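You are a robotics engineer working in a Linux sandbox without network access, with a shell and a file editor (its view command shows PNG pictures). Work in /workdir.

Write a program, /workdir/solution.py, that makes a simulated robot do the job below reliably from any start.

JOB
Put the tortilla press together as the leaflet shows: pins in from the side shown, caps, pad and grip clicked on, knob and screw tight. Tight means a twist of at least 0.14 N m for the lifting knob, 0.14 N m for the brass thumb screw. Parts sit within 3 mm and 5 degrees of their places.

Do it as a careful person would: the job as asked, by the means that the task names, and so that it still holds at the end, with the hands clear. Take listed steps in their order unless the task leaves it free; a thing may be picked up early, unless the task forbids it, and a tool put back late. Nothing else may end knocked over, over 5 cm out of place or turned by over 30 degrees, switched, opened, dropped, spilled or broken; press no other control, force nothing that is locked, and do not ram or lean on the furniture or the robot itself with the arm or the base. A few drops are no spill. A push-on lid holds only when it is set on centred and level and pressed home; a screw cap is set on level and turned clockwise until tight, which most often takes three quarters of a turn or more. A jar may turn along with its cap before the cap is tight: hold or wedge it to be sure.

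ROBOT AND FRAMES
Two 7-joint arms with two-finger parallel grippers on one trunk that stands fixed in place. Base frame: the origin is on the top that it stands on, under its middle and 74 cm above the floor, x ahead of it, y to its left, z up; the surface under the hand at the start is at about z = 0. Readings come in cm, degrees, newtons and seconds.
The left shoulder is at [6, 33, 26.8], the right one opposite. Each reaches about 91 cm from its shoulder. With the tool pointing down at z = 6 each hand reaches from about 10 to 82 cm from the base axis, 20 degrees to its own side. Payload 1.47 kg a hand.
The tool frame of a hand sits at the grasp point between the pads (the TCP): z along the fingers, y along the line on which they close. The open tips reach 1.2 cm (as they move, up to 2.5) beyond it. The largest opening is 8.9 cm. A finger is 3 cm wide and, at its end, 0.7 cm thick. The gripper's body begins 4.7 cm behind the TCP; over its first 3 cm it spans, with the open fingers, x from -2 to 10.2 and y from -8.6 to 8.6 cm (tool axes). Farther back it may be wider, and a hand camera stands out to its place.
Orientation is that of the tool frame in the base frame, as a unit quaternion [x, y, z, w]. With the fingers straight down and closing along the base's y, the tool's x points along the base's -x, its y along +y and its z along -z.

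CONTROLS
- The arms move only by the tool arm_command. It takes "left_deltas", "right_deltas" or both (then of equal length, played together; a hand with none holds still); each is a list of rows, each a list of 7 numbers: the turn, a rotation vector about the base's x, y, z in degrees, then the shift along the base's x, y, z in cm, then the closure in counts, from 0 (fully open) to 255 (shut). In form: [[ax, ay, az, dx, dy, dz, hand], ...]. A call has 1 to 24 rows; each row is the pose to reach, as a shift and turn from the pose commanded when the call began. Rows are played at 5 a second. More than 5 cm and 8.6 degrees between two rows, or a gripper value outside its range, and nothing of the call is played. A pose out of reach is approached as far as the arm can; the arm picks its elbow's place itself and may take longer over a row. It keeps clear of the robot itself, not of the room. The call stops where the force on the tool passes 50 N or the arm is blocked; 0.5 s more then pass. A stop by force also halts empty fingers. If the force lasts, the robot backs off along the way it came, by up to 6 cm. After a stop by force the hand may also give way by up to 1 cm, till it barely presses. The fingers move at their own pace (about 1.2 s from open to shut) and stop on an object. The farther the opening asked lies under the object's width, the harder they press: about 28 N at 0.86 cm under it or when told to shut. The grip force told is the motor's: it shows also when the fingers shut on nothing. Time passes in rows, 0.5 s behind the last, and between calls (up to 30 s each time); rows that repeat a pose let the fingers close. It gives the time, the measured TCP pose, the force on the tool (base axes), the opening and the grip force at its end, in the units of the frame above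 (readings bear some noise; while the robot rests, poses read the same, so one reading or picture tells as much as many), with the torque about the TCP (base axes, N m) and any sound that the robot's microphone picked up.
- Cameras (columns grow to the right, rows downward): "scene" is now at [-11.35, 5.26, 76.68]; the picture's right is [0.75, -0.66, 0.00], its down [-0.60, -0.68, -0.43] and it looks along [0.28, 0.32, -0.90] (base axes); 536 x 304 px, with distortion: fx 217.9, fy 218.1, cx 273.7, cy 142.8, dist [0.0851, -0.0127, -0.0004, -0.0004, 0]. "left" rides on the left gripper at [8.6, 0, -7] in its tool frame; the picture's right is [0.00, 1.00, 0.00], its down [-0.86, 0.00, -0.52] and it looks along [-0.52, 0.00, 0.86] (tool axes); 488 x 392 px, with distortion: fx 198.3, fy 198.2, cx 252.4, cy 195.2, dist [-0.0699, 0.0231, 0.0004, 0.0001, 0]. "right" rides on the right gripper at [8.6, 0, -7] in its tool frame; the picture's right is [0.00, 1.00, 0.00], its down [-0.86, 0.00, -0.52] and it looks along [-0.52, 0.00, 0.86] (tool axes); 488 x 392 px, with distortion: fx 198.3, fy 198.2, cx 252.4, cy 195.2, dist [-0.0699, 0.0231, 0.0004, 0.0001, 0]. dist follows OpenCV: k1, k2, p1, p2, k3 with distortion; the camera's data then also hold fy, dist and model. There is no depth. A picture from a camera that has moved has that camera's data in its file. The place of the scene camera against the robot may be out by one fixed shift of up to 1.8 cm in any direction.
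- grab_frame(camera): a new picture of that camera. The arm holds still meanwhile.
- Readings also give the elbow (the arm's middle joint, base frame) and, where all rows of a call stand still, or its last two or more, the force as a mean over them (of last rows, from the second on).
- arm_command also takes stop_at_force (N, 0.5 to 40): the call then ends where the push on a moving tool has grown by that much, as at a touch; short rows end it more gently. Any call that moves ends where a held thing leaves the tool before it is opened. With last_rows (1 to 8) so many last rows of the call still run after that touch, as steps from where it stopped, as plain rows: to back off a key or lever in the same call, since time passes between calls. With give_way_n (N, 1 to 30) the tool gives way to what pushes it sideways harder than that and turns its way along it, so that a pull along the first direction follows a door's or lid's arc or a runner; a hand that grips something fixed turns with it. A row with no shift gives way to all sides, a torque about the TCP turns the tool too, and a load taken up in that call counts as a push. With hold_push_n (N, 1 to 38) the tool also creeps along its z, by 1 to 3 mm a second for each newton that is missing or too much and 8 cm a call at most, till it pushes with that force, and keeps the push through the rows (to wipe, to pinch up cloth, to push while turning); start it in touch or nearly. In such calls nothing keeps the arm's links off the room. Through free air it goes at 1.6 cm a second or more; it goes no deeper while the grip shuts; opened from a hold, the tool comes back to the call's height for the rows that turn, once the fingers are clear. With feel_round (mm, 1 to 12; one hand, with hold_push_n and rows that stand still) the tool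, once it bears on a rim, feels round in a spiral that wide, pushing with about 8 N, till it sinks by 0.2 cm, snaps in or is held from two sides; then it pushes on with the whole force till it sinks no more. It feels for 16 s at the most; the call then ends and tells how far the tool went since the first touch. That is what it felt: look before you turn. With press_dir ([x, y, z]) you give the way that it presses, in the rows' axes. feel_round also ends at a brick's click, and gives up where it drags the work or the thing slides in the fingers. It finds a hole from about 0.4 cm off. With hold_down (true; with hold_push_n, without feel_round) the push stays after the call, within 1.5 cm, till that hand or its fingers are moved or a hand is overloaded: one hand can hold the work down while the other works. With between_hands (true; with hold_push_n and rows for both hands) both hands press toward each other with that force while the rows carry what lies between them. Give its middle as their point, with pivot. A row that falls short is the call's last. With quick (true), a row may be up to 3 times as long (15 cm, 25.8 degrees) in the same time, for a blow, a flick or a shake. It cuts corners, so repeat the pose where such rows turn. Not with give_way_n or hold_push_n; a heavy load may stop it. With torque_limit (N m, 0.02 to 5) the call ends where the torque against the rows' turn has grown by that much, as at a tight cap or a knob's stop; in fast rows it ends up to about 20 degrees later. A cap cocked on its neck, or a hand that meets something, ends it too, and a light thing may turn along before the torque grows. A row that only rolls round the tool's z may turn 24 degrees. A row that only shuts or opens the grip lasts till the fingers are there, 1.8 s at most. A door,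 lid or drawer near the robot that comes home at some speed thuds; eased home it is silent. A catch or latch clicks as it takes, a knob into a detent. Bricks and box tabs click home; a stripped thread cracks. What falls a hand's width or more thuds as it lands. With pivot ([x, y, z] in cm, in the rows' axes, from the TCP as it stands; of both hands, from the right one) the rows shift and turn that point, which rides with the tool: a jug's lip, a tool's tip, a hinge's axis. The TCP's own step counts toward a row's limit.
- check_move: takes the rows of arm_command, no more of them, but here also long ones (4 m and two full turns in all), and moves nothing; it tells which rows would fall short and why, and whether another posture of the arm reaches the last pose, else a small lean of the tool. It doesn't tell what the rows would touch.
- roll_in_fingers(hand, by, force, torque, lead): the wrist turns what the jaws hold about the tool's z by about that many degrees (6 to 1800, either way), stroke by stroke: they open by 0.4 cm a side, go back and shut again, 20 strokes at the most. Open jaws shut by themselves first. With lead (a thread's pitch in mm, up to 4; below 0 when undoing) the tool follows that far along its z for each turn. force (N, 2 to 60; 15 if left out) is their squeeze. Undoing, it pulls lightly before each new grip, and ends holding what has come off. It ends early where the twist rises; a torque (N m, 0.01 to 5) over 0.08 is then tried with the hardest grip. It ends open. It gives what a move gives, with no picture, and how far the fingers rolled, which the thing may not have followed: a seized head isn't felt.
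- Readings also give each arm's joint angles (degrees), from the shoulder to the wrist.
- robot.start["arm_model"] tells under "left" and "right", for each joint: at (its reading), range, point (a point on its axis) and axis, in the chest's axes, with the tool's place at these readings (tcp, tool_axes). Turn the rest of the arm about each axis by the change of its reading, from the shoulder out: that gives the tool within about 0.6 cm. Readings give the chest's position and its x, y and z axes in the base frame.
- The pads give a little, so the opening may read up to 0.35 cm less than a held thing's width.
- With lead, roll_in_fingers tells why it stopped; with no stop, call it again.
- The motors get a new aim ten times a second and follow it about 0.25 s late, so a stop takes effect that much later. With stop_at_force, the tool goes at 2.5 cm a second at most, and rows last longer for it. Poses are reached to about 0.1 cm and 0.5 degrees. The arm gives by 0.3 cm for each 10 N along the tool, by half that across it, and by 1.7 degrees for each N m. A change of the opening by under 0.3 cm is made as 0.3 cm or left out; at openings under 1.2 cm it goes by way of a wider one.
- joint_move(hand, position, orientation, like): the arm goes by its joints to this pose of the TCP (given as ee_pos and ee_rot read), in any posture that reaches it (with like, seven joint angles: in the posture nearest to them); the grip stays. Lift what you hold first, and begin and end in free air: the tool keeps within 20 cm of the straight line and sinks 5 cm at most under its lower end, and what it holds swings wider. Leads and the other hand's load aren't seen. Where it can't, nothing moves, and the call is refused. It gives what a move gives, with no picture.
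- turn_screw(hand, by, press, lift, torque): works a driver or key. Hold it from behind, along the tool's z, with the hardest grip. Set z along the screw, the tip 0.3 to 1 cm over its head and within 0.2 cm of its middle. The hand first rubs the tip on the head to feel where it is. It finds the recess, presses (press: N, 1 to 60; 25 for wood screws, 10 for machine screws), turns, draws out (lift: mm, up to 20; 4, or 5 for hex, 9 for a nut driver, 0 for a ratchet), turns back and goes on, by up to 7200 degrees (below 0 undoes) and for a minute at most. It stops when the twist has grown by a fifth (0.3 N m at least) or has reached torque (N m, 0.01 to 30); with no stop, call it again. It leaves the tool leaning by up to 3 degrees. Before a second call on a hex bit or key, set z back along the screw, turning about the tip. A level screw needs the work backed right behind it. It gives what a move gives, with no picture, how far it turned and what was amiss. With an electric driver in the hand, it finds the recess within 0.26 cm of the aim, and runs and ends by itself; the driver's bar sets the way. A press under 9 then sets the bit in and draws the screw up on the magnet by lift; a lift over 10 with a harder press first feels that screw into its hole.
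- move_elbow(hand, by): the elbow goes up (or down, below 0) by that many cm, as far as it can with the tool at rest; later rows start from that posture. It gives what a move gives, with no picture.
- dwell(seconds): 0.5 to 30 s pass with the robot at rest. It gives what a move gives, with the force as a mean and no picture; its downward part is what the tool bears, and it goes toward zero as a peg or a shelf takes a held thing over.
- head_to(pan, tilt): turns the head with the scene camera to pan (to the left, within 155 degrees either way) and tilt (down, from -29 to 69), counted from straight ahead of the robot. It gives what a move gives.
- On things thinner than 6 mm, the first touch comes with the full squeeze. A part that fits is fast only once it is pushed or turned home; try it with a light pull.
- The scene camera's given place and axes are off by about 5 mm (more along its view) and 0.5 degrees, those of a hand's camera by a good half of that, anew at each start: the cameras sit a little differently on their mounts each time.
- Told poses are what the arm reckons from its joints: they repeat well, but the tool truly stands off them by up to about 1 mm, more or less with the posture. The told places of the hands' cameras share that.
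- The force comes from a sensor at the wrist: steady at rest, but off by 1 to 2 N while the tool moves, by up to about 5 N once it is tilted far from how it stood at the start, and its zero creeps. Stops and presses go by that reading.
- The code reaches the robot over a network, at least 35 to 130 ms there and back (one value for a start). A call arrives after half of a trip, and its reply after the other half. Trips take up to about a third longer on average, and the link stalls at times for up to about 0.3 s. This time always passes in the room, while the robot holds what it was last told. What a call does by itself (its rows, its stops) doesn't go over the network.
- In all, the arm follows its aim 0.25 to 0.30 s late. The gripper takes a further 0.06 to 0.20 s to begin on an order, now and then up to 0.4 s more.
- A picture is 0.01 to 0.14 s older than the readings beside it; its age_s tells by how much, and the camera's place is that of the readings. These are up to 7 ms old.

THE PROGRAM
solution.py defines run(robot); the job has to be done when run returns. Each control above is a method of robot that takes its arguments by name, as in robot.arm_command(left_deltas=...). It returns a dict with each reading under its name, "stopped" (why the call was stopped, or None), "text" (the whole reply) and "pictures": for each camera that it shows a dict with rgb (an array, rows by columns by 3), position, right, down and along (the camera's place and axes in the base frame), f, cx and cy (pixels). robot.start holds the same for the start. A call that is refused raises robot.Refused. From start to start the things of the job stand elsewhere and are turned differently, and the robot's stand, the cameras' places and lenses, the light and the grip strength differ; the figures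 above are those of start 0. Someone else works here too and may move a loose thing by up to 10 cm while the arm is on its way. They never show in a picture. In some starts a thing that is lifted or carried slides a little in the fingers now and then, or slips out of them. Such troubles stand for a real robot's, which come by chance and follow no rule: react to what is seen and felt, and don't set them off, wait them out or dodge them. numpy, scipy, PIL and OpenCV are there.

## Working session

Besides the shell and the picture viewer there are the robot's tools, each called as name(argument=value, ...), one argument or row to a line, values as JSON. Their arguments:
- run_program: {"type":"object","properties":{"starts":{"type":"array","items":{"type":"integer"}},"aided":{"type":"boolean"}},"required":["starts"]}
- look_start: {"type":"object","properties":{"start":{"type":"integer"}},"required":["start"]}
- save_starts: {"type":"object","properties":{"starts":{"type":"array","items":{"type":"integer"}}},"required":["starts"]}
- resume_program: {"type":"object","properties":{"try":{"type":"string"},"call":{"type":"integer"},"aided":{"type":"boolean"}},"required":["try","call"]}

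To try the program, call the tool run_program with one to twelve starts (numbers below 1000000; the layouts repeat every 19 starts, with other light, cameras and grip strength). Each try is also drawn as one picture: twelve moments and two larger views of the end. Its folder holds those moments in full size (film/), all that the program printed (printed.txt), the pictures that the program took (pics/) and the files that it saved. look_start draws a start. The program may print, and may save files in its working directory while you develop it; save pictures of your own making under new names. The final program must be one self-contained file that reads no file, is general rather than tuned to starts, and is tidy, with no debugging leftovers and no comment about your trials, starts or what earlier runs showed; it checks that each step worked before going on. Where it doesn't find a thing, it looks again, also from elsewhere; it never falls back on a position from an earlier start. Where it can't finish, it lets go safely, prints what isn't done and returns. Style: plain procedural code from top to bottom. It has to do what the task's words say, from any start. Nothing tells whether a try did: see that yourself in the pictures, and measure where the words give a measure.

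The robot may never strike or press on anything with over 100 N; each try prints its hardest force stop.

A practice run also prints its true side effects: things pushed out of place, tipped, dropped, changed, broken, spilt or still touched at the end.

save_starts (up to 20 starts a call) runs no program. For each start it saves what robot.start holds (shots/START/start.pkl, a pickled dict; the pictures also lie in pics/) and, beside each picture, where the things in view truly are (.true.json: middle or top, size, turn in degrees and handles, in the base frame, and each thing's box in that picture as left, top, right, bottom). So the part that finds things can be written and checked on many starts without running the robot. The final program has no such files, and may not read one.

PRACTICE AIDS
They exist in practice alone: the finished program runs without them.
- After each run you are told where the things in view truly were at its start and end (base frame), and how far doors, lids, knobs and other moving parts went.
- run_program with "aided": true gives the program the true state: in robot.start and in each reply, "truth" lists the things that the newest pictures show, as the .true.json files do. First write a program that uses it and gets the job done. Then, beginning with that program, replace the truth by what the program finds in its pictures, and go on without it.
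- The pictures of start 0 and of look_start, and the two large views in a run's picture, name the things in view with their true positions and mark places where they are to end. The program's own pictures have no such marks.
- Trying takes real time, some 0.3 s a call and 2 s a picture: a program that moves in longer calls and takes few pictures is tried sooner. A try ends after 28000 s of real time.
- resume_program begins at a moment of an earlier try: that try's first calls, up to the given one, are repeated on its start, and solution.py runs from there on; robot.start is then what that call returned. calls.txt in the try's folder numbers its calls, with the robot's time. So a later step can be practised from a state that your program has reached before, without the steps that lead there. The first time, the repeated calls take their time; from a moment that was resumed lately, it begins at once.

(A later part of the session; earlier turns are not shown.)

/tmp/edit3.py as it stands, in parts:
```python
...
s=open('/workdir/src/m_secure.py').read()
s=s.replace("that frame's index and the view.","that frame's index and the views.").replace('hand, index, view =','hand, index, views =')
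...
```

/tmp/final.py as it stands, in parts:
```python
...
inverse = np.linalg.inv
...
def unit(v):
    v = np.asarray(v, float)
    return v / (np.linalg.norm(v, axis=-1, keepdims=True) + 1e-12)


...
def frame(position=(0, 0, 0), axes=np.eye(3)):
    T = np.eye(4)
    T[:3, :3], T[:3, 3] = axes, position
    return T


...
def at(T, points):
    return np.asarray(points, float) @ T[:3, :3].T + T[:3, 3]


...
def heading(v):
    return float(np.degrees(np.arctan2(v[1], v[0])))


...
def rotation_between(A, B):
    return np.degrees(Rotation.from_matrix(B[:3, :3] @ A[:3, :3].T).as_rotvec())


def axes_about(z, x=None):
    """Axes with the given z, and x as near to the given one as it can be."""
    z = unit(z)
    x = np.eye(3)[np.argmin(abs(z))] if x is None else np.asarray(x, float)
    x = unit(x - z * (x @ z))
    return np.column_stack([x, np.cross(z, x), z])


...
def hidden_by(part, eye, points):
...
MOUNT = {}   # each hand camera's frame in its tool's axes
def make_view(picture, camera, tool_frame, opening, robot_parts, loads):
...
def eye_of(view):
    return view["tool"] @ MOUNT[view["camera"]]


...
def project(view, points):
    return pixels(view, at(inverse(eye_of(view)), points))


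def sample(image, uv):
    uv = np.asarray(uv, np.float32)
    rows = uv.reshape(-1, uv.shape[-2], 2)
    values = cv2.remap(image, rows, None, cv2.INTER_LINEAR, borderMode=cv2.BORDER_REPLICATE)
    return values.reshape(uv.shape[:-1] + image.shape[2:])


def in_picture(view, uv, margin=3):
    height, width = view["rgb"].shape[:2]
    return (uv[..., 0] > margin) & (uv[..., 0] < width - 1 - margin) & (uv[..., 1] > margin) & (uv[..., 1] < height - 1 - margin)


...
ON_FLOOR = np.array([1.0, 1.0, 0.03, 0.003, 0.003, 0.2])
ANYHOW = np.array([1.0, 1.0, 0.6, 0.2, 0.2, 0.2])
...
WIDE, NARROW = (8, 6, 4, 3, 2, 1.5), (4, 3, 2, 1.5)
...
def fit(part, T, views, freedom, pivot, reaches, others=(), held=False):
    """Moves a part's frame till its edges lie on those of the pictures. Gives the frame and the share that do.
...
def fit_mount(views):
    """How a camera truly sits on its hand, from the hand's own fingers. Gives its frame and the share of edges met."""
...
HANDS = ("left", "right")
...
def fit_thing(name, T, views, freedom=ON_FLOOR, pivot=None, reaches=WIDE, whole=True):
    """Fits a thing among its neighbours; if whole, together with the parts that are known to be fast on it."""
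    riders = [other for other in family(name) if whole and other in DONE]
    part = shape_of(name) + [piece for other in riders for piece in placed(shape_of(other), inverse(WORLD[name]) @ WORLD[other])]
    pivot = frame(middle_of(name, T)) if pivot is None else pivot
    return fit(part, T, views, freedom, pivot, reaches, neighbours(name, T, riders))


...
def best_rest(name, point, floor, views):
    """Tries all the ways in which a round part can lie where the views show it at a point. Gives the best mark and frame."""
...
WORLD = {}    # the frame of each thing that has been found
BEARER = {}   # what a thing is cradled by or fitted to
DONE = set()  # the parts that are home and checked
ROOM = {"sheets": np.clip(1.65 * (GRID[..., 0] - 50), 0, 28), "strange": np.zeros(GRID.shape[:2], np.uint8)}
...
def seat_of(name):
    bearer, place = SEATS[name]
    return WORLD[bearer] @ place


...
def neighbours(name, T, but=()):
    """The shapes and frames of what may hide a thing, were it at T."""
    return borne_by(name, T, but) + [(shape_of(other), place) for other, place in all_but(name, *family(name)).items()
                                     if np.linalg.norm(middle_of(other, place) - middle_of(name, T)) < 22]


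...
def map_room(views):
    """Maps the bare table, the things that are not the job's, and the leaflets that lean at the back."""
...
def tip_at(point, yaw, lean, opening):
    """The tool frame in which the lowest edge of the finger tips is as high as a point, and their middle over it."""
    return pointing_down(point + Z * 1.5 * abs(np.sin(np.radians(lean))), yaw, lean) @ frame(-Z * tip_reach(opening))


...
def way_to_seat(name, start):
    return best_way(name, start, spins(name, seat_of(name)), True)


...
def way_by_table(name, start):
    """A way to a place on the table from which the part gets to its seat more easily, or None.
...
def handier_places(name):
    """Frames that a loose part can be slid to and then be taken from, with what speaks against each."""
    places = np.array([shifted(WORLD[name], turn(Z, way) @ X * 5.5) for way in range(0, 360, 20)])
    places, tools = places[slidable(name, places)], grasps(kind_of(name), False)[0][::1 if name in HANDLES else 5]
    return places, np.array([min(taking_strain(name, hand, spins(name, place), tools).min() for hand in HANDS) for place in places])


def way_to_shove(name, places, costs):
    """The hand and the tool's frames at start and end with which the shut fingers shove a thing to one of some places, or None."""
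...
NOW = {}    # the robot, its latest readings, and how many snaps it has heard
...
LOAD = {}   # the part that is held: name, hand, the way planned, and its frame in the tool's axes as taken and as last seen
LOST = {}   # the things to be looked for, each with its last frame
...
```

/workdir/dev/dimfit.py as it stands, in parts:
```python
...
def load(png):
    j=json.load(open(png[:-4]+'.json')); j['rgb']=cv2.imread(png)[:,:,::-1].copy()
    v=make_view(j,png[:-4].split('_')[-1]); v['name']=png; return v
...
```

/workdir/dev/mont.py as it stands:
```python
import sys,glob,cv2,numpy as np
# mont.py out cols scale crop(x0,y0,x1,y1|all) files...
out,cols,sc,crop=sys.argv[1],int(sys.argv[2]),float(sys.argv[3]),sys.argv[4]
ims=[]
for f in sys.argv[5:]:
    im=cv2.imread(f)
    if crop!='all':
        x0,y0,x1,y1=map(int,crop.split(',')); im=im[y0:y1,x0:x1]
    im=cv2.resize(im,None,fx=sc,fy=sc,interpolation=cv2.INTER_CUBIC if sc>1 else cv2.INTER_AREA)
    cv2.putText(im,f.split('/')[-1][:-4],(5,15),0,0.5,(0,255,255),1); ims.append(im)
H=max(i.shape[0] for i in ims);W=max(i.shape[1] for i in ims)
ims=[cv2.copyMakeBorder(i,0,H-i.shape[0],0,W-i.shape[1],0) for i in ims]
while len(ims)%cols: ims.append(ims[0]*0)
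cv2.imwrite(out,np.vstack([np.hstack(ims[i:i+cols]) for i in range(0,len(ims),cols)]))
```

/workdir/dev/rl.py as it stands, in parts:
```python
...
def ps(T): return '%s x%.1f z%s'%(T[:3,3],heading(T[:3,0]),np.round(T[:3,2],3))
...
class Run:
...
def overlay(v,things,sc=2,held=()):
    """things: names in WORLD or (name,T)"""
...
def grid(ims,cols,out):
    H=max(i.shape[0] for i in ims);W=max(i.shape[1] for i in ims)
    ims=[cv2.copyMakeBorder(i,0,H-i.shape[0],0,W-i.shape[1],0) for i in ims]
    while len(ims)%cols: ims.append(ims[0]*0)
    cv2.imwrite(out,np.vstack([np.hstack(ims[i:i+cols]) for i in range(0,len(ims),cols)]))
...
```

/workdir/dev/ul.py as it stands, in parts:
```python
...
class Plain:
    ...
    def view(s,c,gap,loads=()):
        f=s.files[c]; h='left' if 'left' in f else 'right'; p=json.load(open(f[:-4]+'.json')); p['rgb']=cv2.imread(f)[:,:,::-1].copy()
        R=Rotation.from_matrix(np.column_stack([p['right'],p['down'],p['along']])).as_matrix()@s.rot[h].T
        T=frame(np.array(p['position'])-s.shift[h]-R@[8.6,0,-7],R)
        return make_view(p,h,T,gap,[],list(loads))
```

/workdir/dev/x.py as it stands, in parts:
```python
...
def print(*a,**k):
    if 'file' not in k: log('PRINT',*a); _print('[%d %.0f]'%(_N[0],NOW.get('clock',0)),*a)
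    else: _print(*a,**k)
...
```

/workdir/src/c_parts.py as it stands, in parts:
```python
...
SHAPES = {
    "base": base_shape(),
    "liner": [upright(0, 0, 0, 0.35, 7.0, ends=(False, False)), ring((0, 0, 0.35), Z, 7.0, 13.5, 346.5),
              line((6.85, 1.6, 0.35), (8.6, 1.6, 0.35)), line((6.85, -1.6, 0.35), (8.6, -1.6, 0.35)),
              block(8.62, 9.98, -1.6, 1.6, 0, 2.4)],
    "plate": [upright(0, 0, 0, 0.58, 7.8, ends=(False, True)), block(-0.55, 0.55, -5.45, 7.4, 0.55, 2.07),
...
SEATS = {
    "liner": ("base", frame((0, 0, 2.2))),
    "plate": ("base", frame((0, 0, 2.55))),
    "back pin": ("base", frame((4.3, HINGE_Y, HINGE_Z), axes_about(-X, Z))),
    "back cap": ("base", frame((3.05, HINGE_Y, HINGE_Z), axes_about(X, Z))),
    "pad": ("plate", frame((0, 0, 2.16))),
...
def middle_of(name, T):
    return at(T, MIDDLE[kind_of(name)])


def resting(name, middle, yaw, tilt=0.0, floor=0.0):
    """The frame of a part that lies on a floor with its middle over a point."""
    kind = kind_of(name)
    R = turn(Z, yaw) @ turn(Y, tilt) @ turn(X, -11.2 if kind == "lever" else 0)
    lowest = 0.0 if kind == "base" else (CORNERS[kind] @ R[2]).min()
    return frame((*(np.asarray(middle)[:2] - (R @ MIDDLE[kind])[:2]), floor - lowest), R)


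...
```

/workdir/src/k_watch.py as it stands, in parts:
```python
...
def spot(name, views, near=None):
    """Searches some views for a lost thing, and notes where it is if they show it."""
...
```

View /workdir/v/t.png

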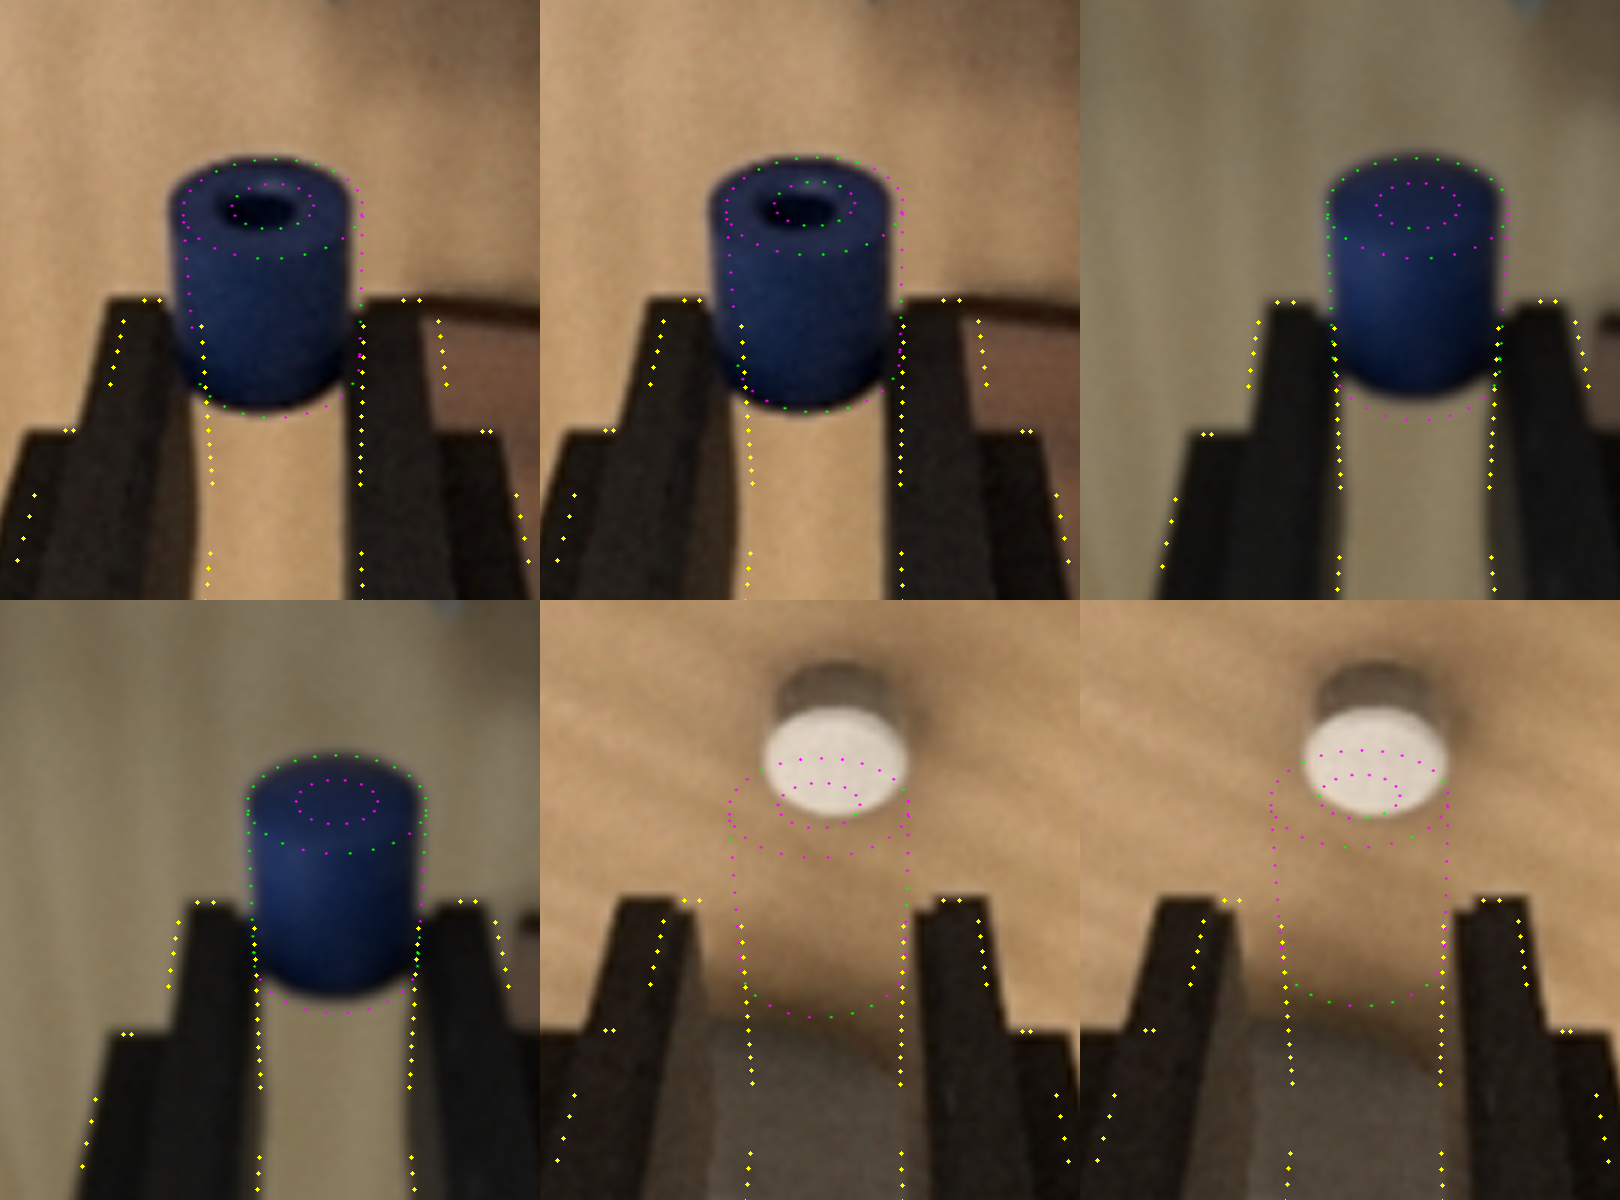

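```bash
cd /workdir && nproc && cat > dev/t_mount.py <<'E'
exec(open('/workdir/dev/rl.py').read())
import json
from multiprocessing import Pool
cv2.setNumThreads(1)
st=pickle.load(open('/workdir/shots/117/start.pkl','rb')); NOM={}
for h in HANDS:
    T=frame(st[h+'_ee_pos'],Rotation.from_quat(st[h+'_ee_rot']).as_matrix()); p=st['pictures'][h]
    NOM[h]=frame([8.6,0,-7],T[:3,:3].T@Rotation.from_matrix(np.column_stack([p['right'],p['down'],p['along']])).as_matrix())
def cal_views(d,h):
    fs=sorted((f for f in glob.glob(d+'/pics/*_%s.png'%h) if not os.path.basename(f).startswith('000')),key=lambda f:int(os.path.basename(f).split('_')[0]))[:3]
    MOUNT[h]=NOM[h]; vs=[]
    for f,g in zip(fs,(8.88,5.0,2.0)):
        p=json.load(open(f[:-4]+'.json')); p['rgb']=cv2.imread(f)[:,:,::-1].copy(); vs.append(make_view(p,h,np.eye(4),g,[],[]))
    return vs
def job(a):
    d,h=a; vs=cal_views(d,h)
    if len(vs)<3: return None
    t=time.process_time(); M,s=fit_mount(vs); t=time.process_time()-t; best=(M,s)
    for off in itertools.product((-.6,0,.6),repeat=3):
        MOUNT[h]=NOM[h]@frame(off); r=fit_mount(vs); best=max(best,r,key=lambda r:r[1])
    return d.split('/')[-1],h,M[:3,3]-[8.6,0,-7],s,best[0][:3,3]-[8.6,0,-7],best[1],t
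if __name__=='__main__':
    ds={}
    for d in sorted(glob.glob('/workdir/runs/0[3-5]*_start*')):
        if os.path.isdir(d+'/pics') and open(d+'/calls.txt').readline().startswith('1 ') and d.split('/')[-1][:3] in ('036','038','041','044','045','047','054','055'): ds[d.split('start')[1]]=d
    with Pool() as p: R=[r for r in p.map(job,[(d,h) for d in ds.values() for h in HANDS]) if r]
    pickle.dump(R,open('/tmp/mounts.pkl','wb'))
    print(len(R),'cpu',np.mean([r[6] for r in R]),'share pct',np.percentile([r[3] for r in R],[0,1,5,25,50,100]),'std',np.std([r[4] for r in R],axis=0),'mean',np.mean([r[4] for r in R],axis=0),'max',np.abs([r[4] for r in R]).max(axis=0))
    for r in R:
        if r[5]>r[3]+0.04 or r[3]<0.62 or abs(r[2]-r[4]).max()>0.1: print(r[0],r[1],r[2],'%.2f'%r[3],r[4],'%.2f'%r[5])
E
OMP_NUM_THREADS=1 timeout 570 python3 dev/t_mount.py
```

```text
2
180 cpu 0.13314005435555648 share pct [0.53 0.72 0.75 0.8  0.83 0.88] std [0.22 0.18 0.29] mean [-0.06  0.04 -0.03] max [0.65 0.55 0.91]
055_start117 right [-0.31  0.49  0.58] 0.53 [-0.34  0.5   0.61] 0.81
```

```bash
cd /workdir && P=runs/055_start117/pics; python3 dev/mont.py v/m117d.png 4 0.8 all $P/772_left.png $P/774_left.png $P/776_left.png $P/778_left.png $P/781_left.png $P/811_left.png $P/813_left.png $P/815_left.png; P=runs/055_start126/pics; python3 dev/mont.py v/m126.png 4 0.8 all $P/084_left.png $P/086_left.png $P/098_left.png $P/100_left.png $P/103_left.png $P/144_left.png $P/146_left.png $P/160_left.png $P/177_left.png $P/180_left.png $P/182_left.png $P/188_left.png
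```

```text
(no output)
```

View /workdir/v/m117d.png

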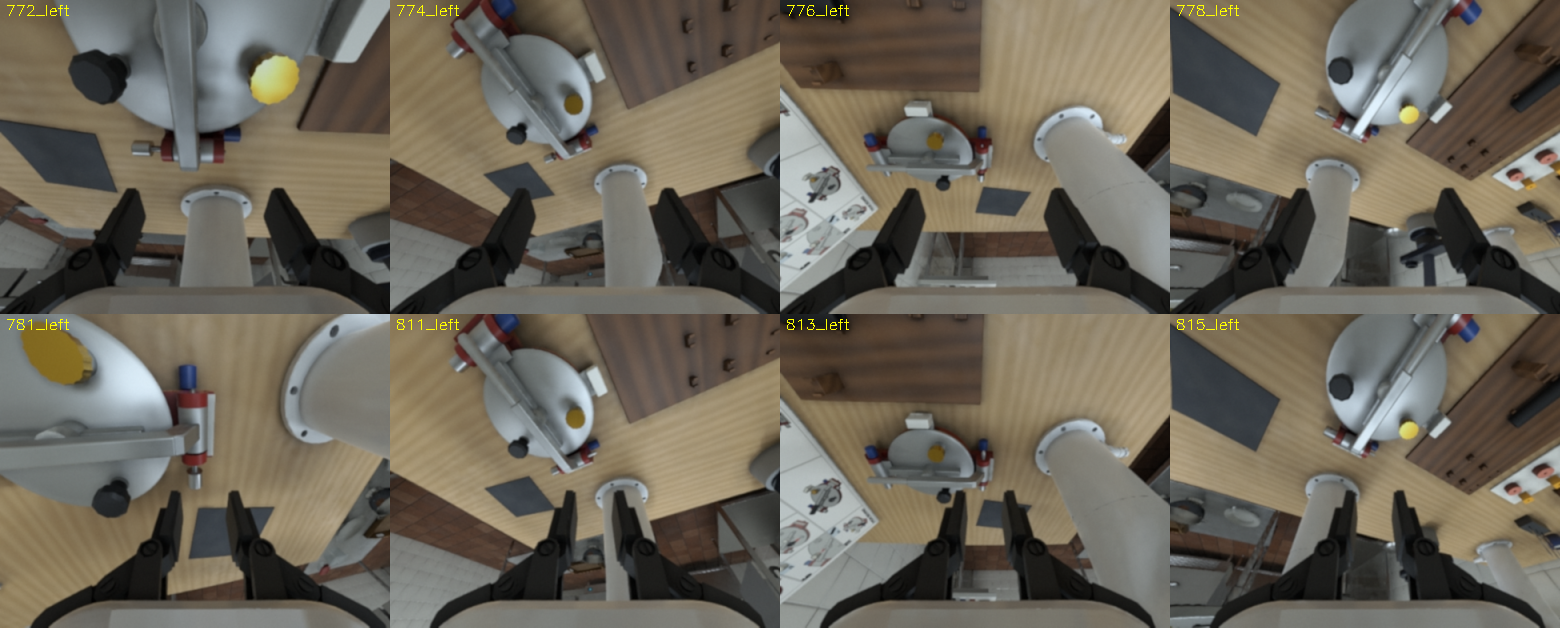

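View /workdir/v/m126.png

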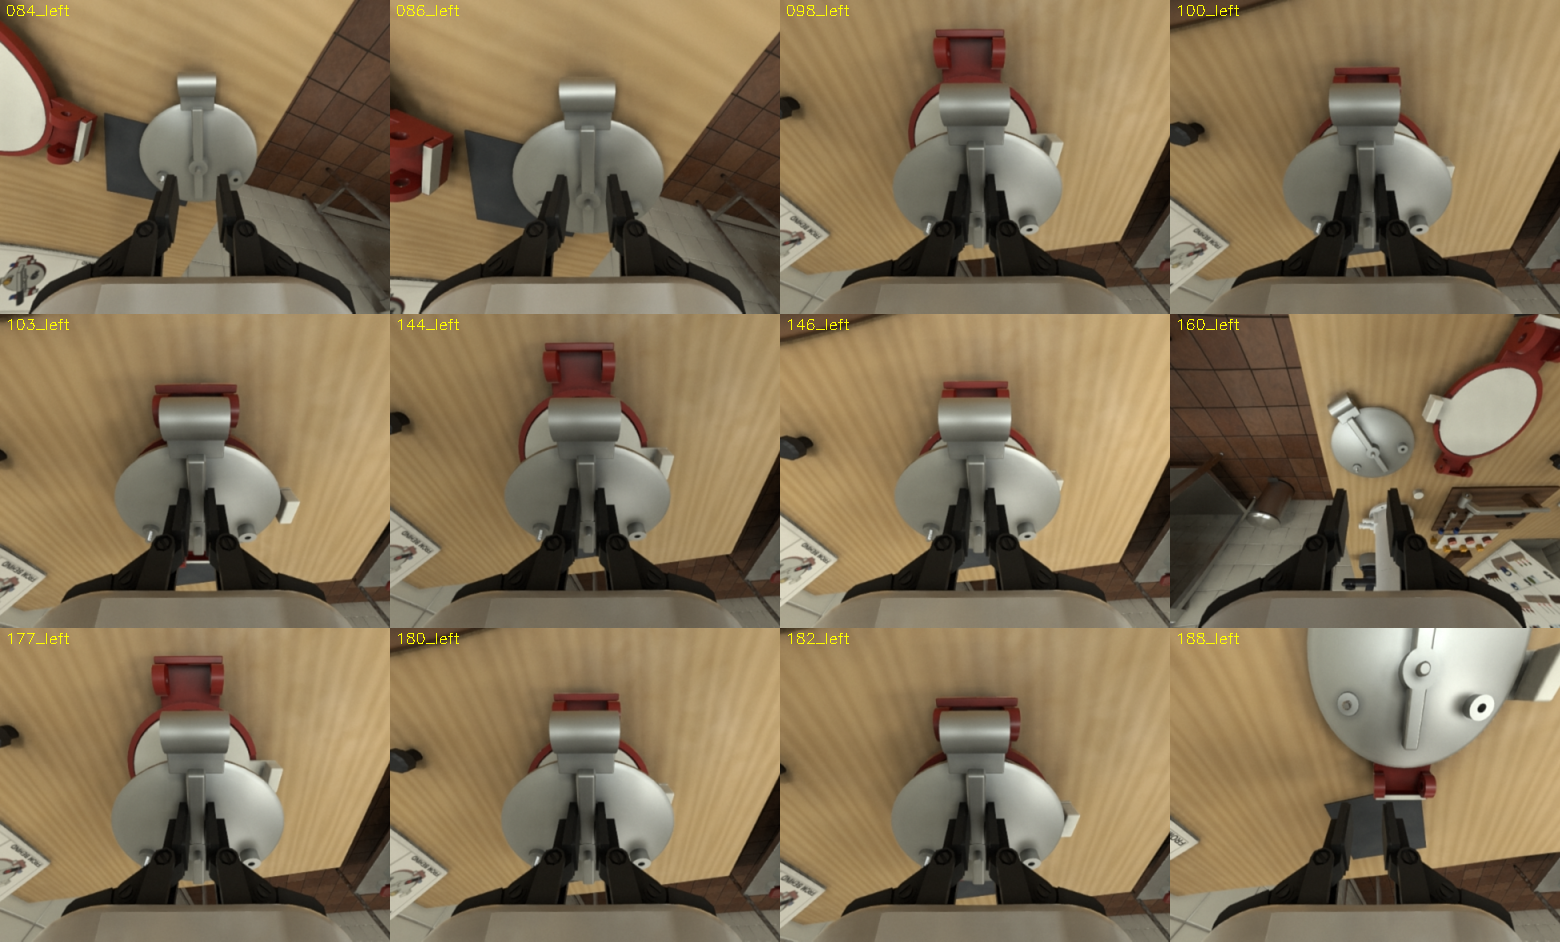

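```bash
cd /workdir && cat > dev/t117b.py <<'E'
exec(open('/workdir/dev/ul.py').read())
U=Plain('055_start117')
R=Run('047_start98') if os.path.exists('/workdir/runs/047_start98/log.pkl') else None
NOW.update(troubles=9)
views=U.cal['right']+U.cal['left']
LOST.update(dict.fromkeys(("base", "board", "liner", "plate", "pad", "knob", "screw")))
for t in list(LOST): spot(t,views)
print(LOST); map_room(views)
for n in SEATS:
    if n not in ('front cap','grip'):
        BEARER.pop(n,None); WORLD[n]=seat_of(n); BEARER[n]=SEATS[n][0]; DONE.add(n)
print(ps(WORLD['base']))
name='front cap'; BEARER.pop(name); WORLD.pop(name)
pickle.dump(dict(WORLD=WORLD,BEARER=BEARER,DONE=DONE,ROOM=ROOM),open('/tmp/s117.pkl','wb'))
for cs in ((805,807,809),(811,813,815),(827,829,831),(833,835,838)):
    LOST[name]=resting(name,(22.2,31.5),87,90); WORLD.pop(name,None)
    vs=[U.view(c,2.8) for c in cs]; spot(name,vs,np.array([22.2,31.5,.8])); print(cs,name in WORLD and (ps(WORLD[name]),middle_of(name,WORLD[name])))
    if name in WORLD:
        w=way_to_seat(name,WORLD[name]); print(' seat',w and w['cost']); w=way_by_table(name,WORLD[name]); print(' table',w and w['cost'])
        pl,co=handier_places(name); print(' places',len(pl),co); w=way_to_shove(name,pl,co); print(' shove',w and w['cost'])
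E
python3 dev/t117b.py; grep -n -E "plate|load" runs/045_start88/log.txt | sed -n 1,40p | cut -c1-260
```

```text
left told [-0.04  0.03 -0.09] fit [-0.06 -0.16  0.29] [0.   0.13 0.16] share 0.79
right told [ 0.04 -0.07 -0.06] fit [0.02 0.39 0.2 ] [0.09 0.03 0.1 ] share 0.30
{}
[32.   35.29  0.  ] x-92.2 z[0. 0. 1.]
(805, 807, 809) ('[22.17 32.57  0.8 ] x85.1 z[-0.04 -1.   -0.  ]', array([22.14, 31.68,  0.8 ]))
 seat None
 table None
 places 7 [ inf  inf 6.51 4.52 2.45 1.99 1.77]
 shove None
(811, 813, 815) ('[22.1  32.63  0.8 ] x37.4 z[ 0.05 -1.   -0.  ]', array([22.14, 31.74,  0.8 ]))
 seat None
 table 23.532719681950617
 places 8 [ inf  inf 6.38 4.07 2.   1.36 1.28 1.97]
 shove None
(827, 829, 831) ('[22.18 32.6   0.79] x85.8 z[-0.06 -1.   -0.  ]', array([22.12, 31.71,  0.79]))
 seat None
 table None
 places 7 [ inf  inf 7.08 4.74 2.62 2.07 1.73]
 shove None
(833, 835, 838) ('[22.08 32.62  0.8 ] x48.0 z[ 0.06 -1.   -0.  ]', array([22.13, 31.73,  0.8 ]))
 seat None
 table 23.45430593366366
 places 8 [ inf  inf 6.43 4.09 1.94 1.32 1.26 1.98]
 shove None
20:  19   30.2     search plate mark 1.80 [20.17 87.18  0.05] x109.5 z[-0. -0.  1.] ERR [ 0.05 -0.02 -0.07] yaw -0.5 cpu 9.1
63:  52  112.8     load share 0.81 n5 moved [-0.04 -0.03  0.1 ] turned [-0.  -0.3  0.2] ERR [-0.05 -0.06 -0.08] yaw -0.4 TAKEN ERR [-0.02 -0.03  0.01] yaw -0.2 s0 0.63
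75:  61  123.4 == work_on plate
80:  61  123.4 == work_on plate
81:  61  123.4   fetch plate
85:  64  129.6     loose plate mark 1.84 [20.1  87.12  0.07] x109.6 z[0.01 0.   1.  ] ERR [-0.   -0.07 -0.04] yaw -0.4
87:  66  130.9     loose plate mark 1.81 [20.1  87.13  0.07] x109.5 z[0.   0.01 1.  ] ERR [ 0.   -0.06 -0.04] yaw -0.5
89:  72  138.3     closed on plate gap 1.21 at [17.32 86.15  3.46] x-160.7 z[-0. -0. -1.]
92:  73  139.7 == work_on plate
93:  73  139.7   deliver plate
103:  80  152.1 PRINT plate: the plate has turned in the fingers
104:  80  152.1 == work_on plate
114:  87  167.5 == work_on plate
115:  87  167.5   find plate
122:  94  177.1     search plate mark 1.97 [ 1.19 73.8  -0.03] x-0.1 z[-0. -0.  1.] ERR [-0.01 -0.01 -0.04] yaw -0.1 cpu 5.5
123:  94  177.1 == work_on plate
124:  94  177.1   fetch plate
128:  96  185.2     loose plate mark 1.84 [ 1.24 73.76 -0.12] x-0.2 z[-0.   -0.01  1.  ] ERR [ 0.04 -0.06 -0.13] yaw -0.2
130:  98  186.5     loose plate mark 1.81 [ 1.24 73.76 -0.13] x-0.2 z[-0.   -0.01  1.  ] ERR [ 0.05 -0.06 -0.14] yaw -0.2
132: 101  191.0     closed on plate gap 1.21 at [ 1.24 76.74  3.3 ] x89.9 z[ 0.    0.01 -1.  ]
135: 102  192.4 == work_on plate
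136: 102  192.4   deliver plate
145: 108  202.2     load share 0.81 n5 moved [-0.01 -0.01 -0.  ] turned [ 0.  -0.   0.1] ERR [-0.    0.02 -0.11] yaw -0.1 TAKEN ERR [-0.01  0.   -0.11] yaw 0.1 s0 0.80
155: 114  212.9 == work_on plate
161: 120  218.3   refit plate True share 0.82 col 0.94 [18.06 62.78  2.47] x168.4 z[0. 0. 1.] ERR [-0.04  0.02 -0.04] yaw -0.6
183: 134  241.2     load share 0.77 n5 moved [-0.  0.  0.] turned [0. 0. 0.] ERR [ 0.05 -0.07  0.05] tilt 90/90 TAKEN ERR [ 0.05 -0.07  0.05] tilt 90/90 s0 0.73
219: 156  274.9     load share 0.69 n5 moved [-0.04 -0.    0.  ] turned [ 0. -0. -0.] ERR [-0.05  0.04  0.03] tilt 90/90 TAKEN ERR [-0.    0.03  0.03] tilt 90/90 s0 0.69
277: 203  368.3     load share 0.86 n5 moved [-0.05 -0.01  0.01] turned [ 0. -0.  0.] ERR [-0.07 -0.11  0.02] tilt 0/0 TAKEN ERR [-0.04 -0.06  0.02] tilt 0/0 s0 0.86
279: 203  368.3     refit plate True share 0.86 col 0.92 [18.04 62.66  2.51] x168.4 z[ 0. -0.  1.] ERR [-0.06 -0.01 -0.01] yaw -0.6
283: 205  371.1     refit plate True share 0.83 col 0.91 [18.03 62.62  2.5 ] x168.5 z[ 0. -0.  1.] ERR [-0.07 -0.05 -0.03] yaw -0.5
291: 213  383.7   refit plate True share 0.83 col 0.96 [18.05 62.64  2.46] x168.6 z[0. 0. 1.] ERR [-0.04 -0.03 -0.06] yaw -0.4
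331: 244  428.3     load share 0.88 n5 moved [-0.03  0.    0.  ] turned [-0. -0. -0.] ERR [-0.03 -0.04 -0.02] tilt 0/0 TAKEN ERR [-0.03 -0.01 -0.02] tilt 0/0 s0 0.87
333: 244  428.3     refit plate True share 0.91 col 0.94 [18.04 62.66  2.48] x169.2 z[-0.01  0.    1.  ] ERR [-0.05 -0.1  -0.04] yaw 0.2
337: 246  431.0     refit plate True share 0.89 col 0.94 [18.04 62.65  2.47] x169.2 z[-0.  0.  1.] ERR [-0.05 -0.11 -0.05] yaw 0.2
345: 254  442.5   refit plate True share 0.87 col 0.93 [18.02 62.69  2.46] x169.0 z[-0.  0.  1.] ERR [-0.07 -0.08 -0.06] yaw 0.0
356: 263  600.0   refit plate True share 0.88 col 0.83 [18.1  62.68  2.45] x168.6 z[-0.  0.  1.] ERR [ 0.    0.01 -0.07] yaw -0.4
390: 292  655.8     load share 0.88 n5 moved [-0.02 -0.    0.01] turned [ 0. -0.  0.] ERR [ 0.01 -0.09 -0.05] tilt 0/0 TAKEN ERR [ 0.   -0.07 -0.05] tilt 0/0 s0 0.88
392: 292  655.8     refit plate True share 0.92 col 0.84 [18.12 62.61  2.49] x168.5 z[-0.  0.  1.] ERR [ 0.02 -0.05 -0.02] yaw -0.5
396: 294  658.7     refit plate True share 0.92 col 0.81 [18.14 62.59  2.48] x168.4 z[-0.  0.  1.] ERR [ 0.03 -0.07 -0.04] yaw -0.6
404: 303  671.6   refit plate True share 0.87 col 0.93 [18.09 62.6   2.49] x167.9 z[-0. -0.  1.] ERR [-0.03 -0.06 -0.03] yaw -0.1
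```

```bash
cd /workdir && sed -n 84,106p runs/045_start88/log.txt | cut -c1-250; cat > dev/t_pl.py <<'E'
exec(open('/workdir/dev/ul.py').read())
R=Run('045_start88'); ims=[]
cs=[c for c in R.views if 72<c<82 or 102<c<110]
for c in cs:
    v=R.view(c); print(c,[ (t['centre'],t['yaw'],t.get('tilt')) for t in NOW['truth'] if t['name']=='top plate'], middle_of('plate',v['tool']@LOAD['taken']), heading((v['tool']@LOAD['taken'])[:3,0]), ps(LOAD['taken']))
    ims.append(overlay(v,[('plate',v['tool']@LOAD['taken'])],2)[160:640,200:800])
U=Plain('055_start126'); g=inverse(tip_at(np.array([0,3,.9]),90,0,1.2))
for c in (98,100,146,177):
    v=U.view(c,1.21); T,s=fit(SHAPES['plate'],g,[v],ANYHOW*.3,frame(Z*1.5),WIDE,held=True); print(c,s,ps(T),rotation_between(g,T),(T-g)[:3,3])
    LOAD.update(name='plate'); ims.append(overlay(v,[('plate',v['tool']@g)],2)[160:640,200:800])
grid(ims[:2]+ims[3:4]+ims[-4:-3]+ims[-2:],3,'/workdir/v/t.png')
E
python3 dev/t_pl.py
```

```text
  64  129.6     look left [17.33 86.22 11.45] x-160.8 z[-0.01  0.   -1.  ]
  64  129.6     loose plate mark 1.84 [20.1  87.12  0.07] x109.6 z[0.01 0.   1.  ] ERR [-0.   -0.07 -0.04] yaw -0.4
  66  130.9     look left [17.34 86.06  5.93] x-160.3 z[-0.01 -0.   -1.  ]
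  66  130.9     loose plate mark 1.81 [20.1  87.13  0.07] x109.5 z[0.   0.01 1.  ] ERR [ 0.   -0.06 -0.04] yaw -0.5
  70  136.0     push left 0.09 lim 6 at [17.32 86.09  3.42]
  72  138.3     closed on plate gap 1.21 at [17.32 86.15  3.46] x-160.7 z[-0. -0. -1.]
  73  138.3     . arm_c l [17.3, 86.14, 5.01] F [-0.2  0.  -4.4] gap 1.21   t=139.7
  73  139.7     push left 0.05 lim 10 at [17.3  86.14  5.01]
  73  139.7 == work_on plate
  73  139.7   deliver plate
  74  139.7     . arm_c l [17.28, 86.17, 9.7] F [-0.1  0.3 -4.1] gap 1.21   t=141.1
  75  141.1     . arm_c l [18.28, 74.31, 9.72] F [-0.4  0.  -4.5] gap 1.21   t=145.6
  76  145.6     . arm_c l [17.41, 62.72, 12.63] F [-0.4  0.5 -4.5] gap 1.21   t=150.2
  77  150.2     . arm_c l [17.44, 62.69, 12.6] F [-0.2  0.3 -4.4] gap 1.21   t=151.0
  77  151.0     travelled left [17.44 62.69 12.6 ] x-101.4 z[-0. -0. -1.] q[ -70.  -21.    1.  156.    1.   45. -171.]
  78  151.0     look left [17.44 62.69 12.6 ] x-101.4 z[-0. -0. -1.]
  79  151.0     . arm_c l [17.38, 59.77, 12.15] F [-0.7  0.2 -4.8] gap 1.21   t=152.1
  79  152.1     travelled left [17.38 59.77 12.15] x-102.0 z[ 0.  0. -1.] q[ -70.  -27.    4.  161.    2.   45. -171.]
  80  152.1     look left [17.38 59.77 12.15] x-102.0 z[ 0.  0. -1.]
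  80  152.1 PRINT plate: the plate has turned in the fingers
  80  152.1 == work_on plate
  80  152.1   set_down 
  81  152.1     . arm_c l [8.43, 71.8, 9.73] F [-0.3  0.4 -4.7] gap 1.21   t=157.1
78 [([17.7, 64.1, 9.8], 169.0, 6)] [17.73 64.13 10.71] 168.55464572457782 [-2.96  0.    3.37] x90.0 z[-0. -0. -1.]
80 [([17.7, 61.2, 9.3], 168.0, 6)] [17.69 61.22 10.27] 167.98186761012397 [-2.96  0.    3.37] x90.0 z[-0. -0. -1.]
106 [([17.7, 64.2, 10.8], 169.0, 0)] [17.72 64.18 10.77] 168.55372426948472 [-3.03  0.    3.4 ] x90.0 z[ 0. -0. -1.]
108 [([17.7, 61.2, 10.3], 168.0, 0)] [17.69 61.2  10.19] 168.07093111256316 [-3.03  0.    3.4 ] x90.0 z[ 0. -0. -1.]
left told [ 0.05  0.03 -0.09] fit [ 0.09  0.34 -0.07] [-0.36 -0.    0.11] share 0.85
right told [-0.05  0.03 -0.05] fit [-0.08  0.14 -0.28] [-0.01 -0.06 -0.  ] share 0.88
98 0.8098765432098766 [-3.   -0.01  3.91] x90.0 z[-0.06  0.   -1.  ] [ 0.22  3.38 -0.03] [-0.   -0.01  0.52]
100 0.7400990099009901 [-3.   -0.02  3.84] x89.9 z[-0.05  0.01 -1.  ] [ 0.65  3.   -0.07] [-0.   -0.02  0.45]
146 0.48284313725490197 [-3.01  0.02  3.49] x90.0 z[-0.04 -0.01 -1.  ] [-0.27  2.32 -0.06] [-0.01  0.02  0.1 ]
177 0.8246913580246914 [-3.09 -0.    3.41] x90.0 z[ 0. -0. -1.] [-0.13 -0.21 -0.  ] [-0.09 -0.    0.02]
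```

View /workdir/v/t.png

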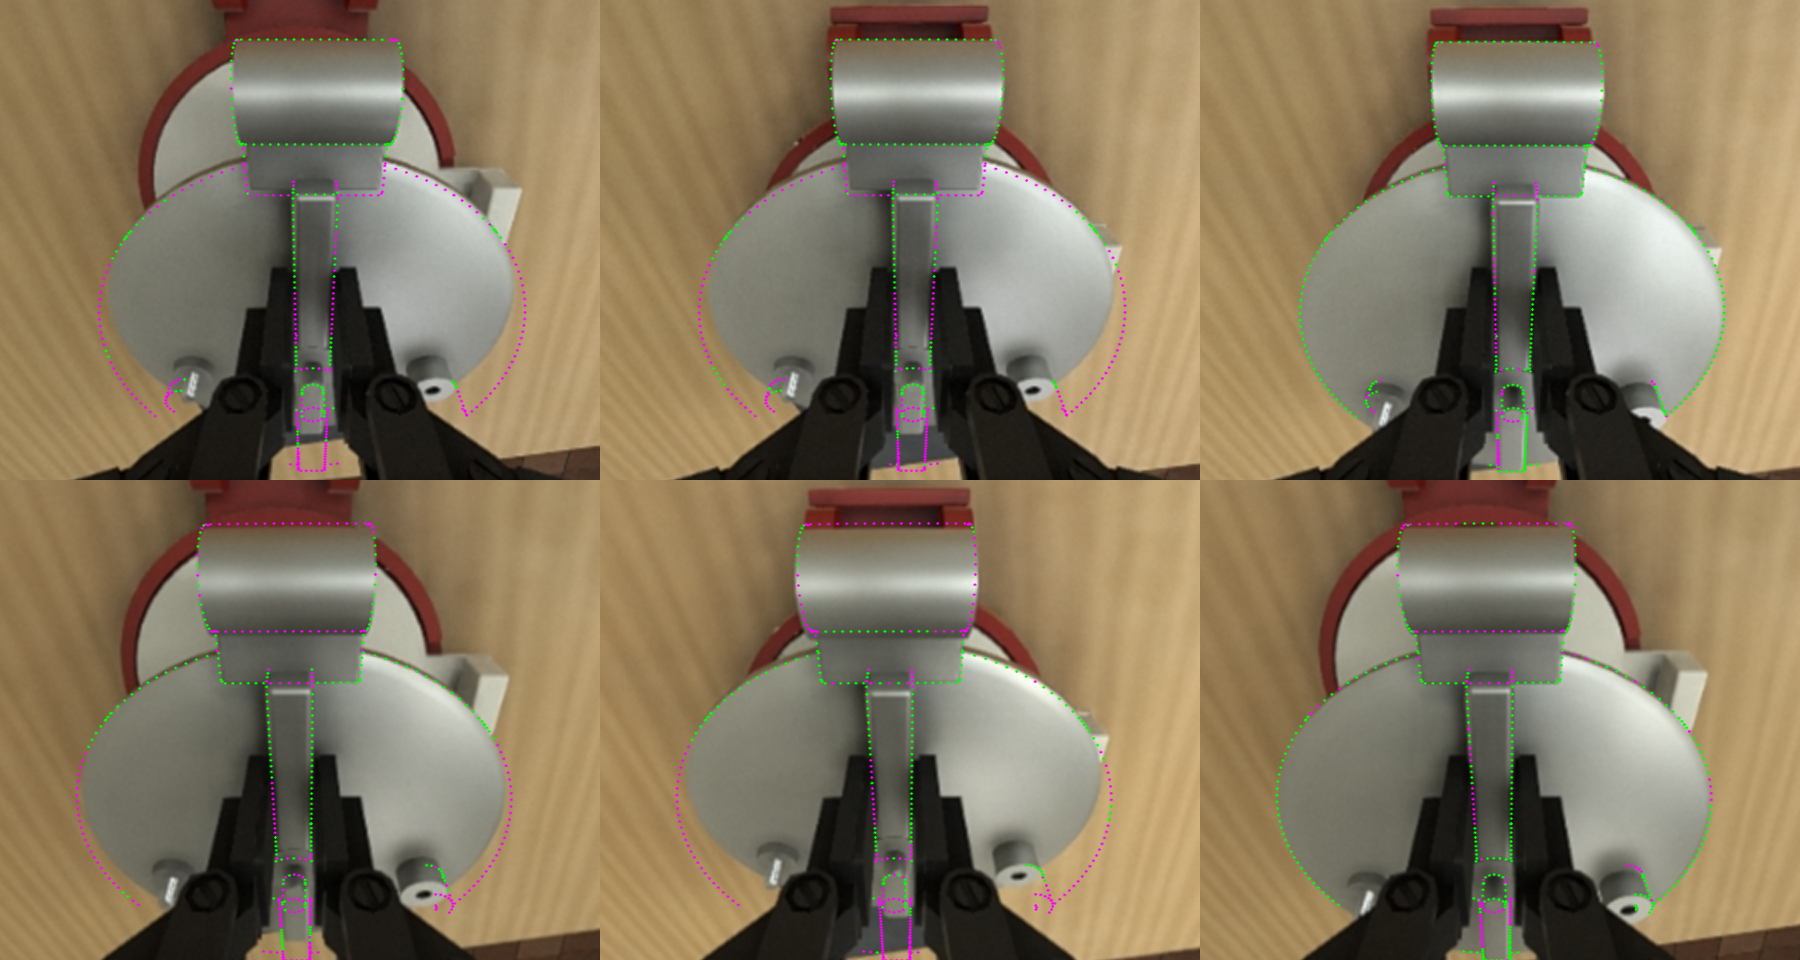

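```bash
cd /workdir && cat > dev/t_hole.py <<'E'
exec(open('/workdir/dev/ul.py').read())
from multiprocessing import Pool
cv2.setNumThreads(1)
def measure(T,view,outward):
    eye,centre=eye_of(view)[:3,3],at(T,Z*1.78*(outward>0))
    facing,(up,across,_)=unit(eye-centre)@T[:3,2]*outward,axes_about(T[:3,2],eye-centre).T
    spots=np.array([centre+up*rise+across*side for rise in (-.12,0,.12) for side in (-.6,.6,-.1,.1)])
    uv,ih=project(view,spots),inverse(view['tool'])
    if not(facing>0.2 and in_picture(view,uv).all() and not hidden_by(view['hand'][0],at(ih,eye),at(ih,spots)).any()): return None
    if any(hidden_by(p,at(inverse(P),eye),at(inverse(P),spots)).any() for p,P in view.get('others',[])): return None
    rgb=sample(view['soft'],uv[None]).reshape(3,4,3); L=np.log(rgb[...,1]+6)
    return dict(facing=facing,dist=np.linalg.norm(eye-centre),rgb=rgb,light=(L[:,:2].min(axis=1)-L[:,2:].mean(axis=1)).max())
def job(n):
    R=Run(n); out=[]
    for c,m in R.views.items():
        st=m['state']
        names=[k for k in ('back cap','front cap') if k in st['WORLD'] or st['LOAD'].get('name')==k]
        todo=[]
        for k in names:
            held=st['LOAD'].get('name')==k; T=m['tool']@st['LOAD']['frame'] if held else st['WORLD'][k]
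            if np.linalg.norm(T[:3,3]-m['told'][:3,3])<26 and (held or k in st['BEARER']): todo.append((k,held,T))
        if not todo: continue
        v=R.view(c)
        for k,held,T in todo:
            v['others']=[] if held else neighbours(k,T)+v['loads']
            if not any(measure(T,v,o) for o in (-1,1)): continue
            if not held:
                T,s=fit_thing(k,T,[v],ON_FLOOR*.3,reaches=NARROW)
                if s<.55: continue
            for o in (-1,1):
                r=measure(T,v,o)
                if r: out.append(dict(r,run=n,call=c,held=held,open=o<0))
    return out
if __name__=='__main__':
    ns=[d.split('/')[-2] for d in sorted(glob.glob('/workdir/runs/0[3-5]*/log.pkl')) if d.split('/')[-2][:3] in ('038','041','044','045','054')]
    with Pool() as p: out=sum(p.map(job,ns),[])
    U=Plain('055_start117'); NOW['troubles']=0
    for cs in ((530,532,534),(564,566,568),(594,596,598),(625,627,629),(656,659,661)):
        vs=[U.view(c,2.8) for c in cs]; e=np.mean([at(v['tool'],[-2,0,12]) for v in vs],axis=0); e[2]=1.0
        m,T=best_rest('cap',e,0,vs)
        for v,c in zip(vs,cs):
            for o in (-1,1):
                r=measure(T,v,o)
                if r: out.append(dict(r,run='117',call=c,held=False,open=False))
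    pickle.dump(out,open('/tmp/holes.pkl','wb')); print(len(out))
E
OMP_NUM_THREADS=1 timeout 575 python3 dev/t_hole.py
```

```text
left told [-0.04  0.03 -0.09] fit [-0.06 -0.16  0.29] [0.   0.13 0.16] share 0.79
right told [ 0.04 -0.07 -0.06] fit [0.02 0.39 0.2 ] [0.09 0.03 0.1 ] share 0.30
995
```

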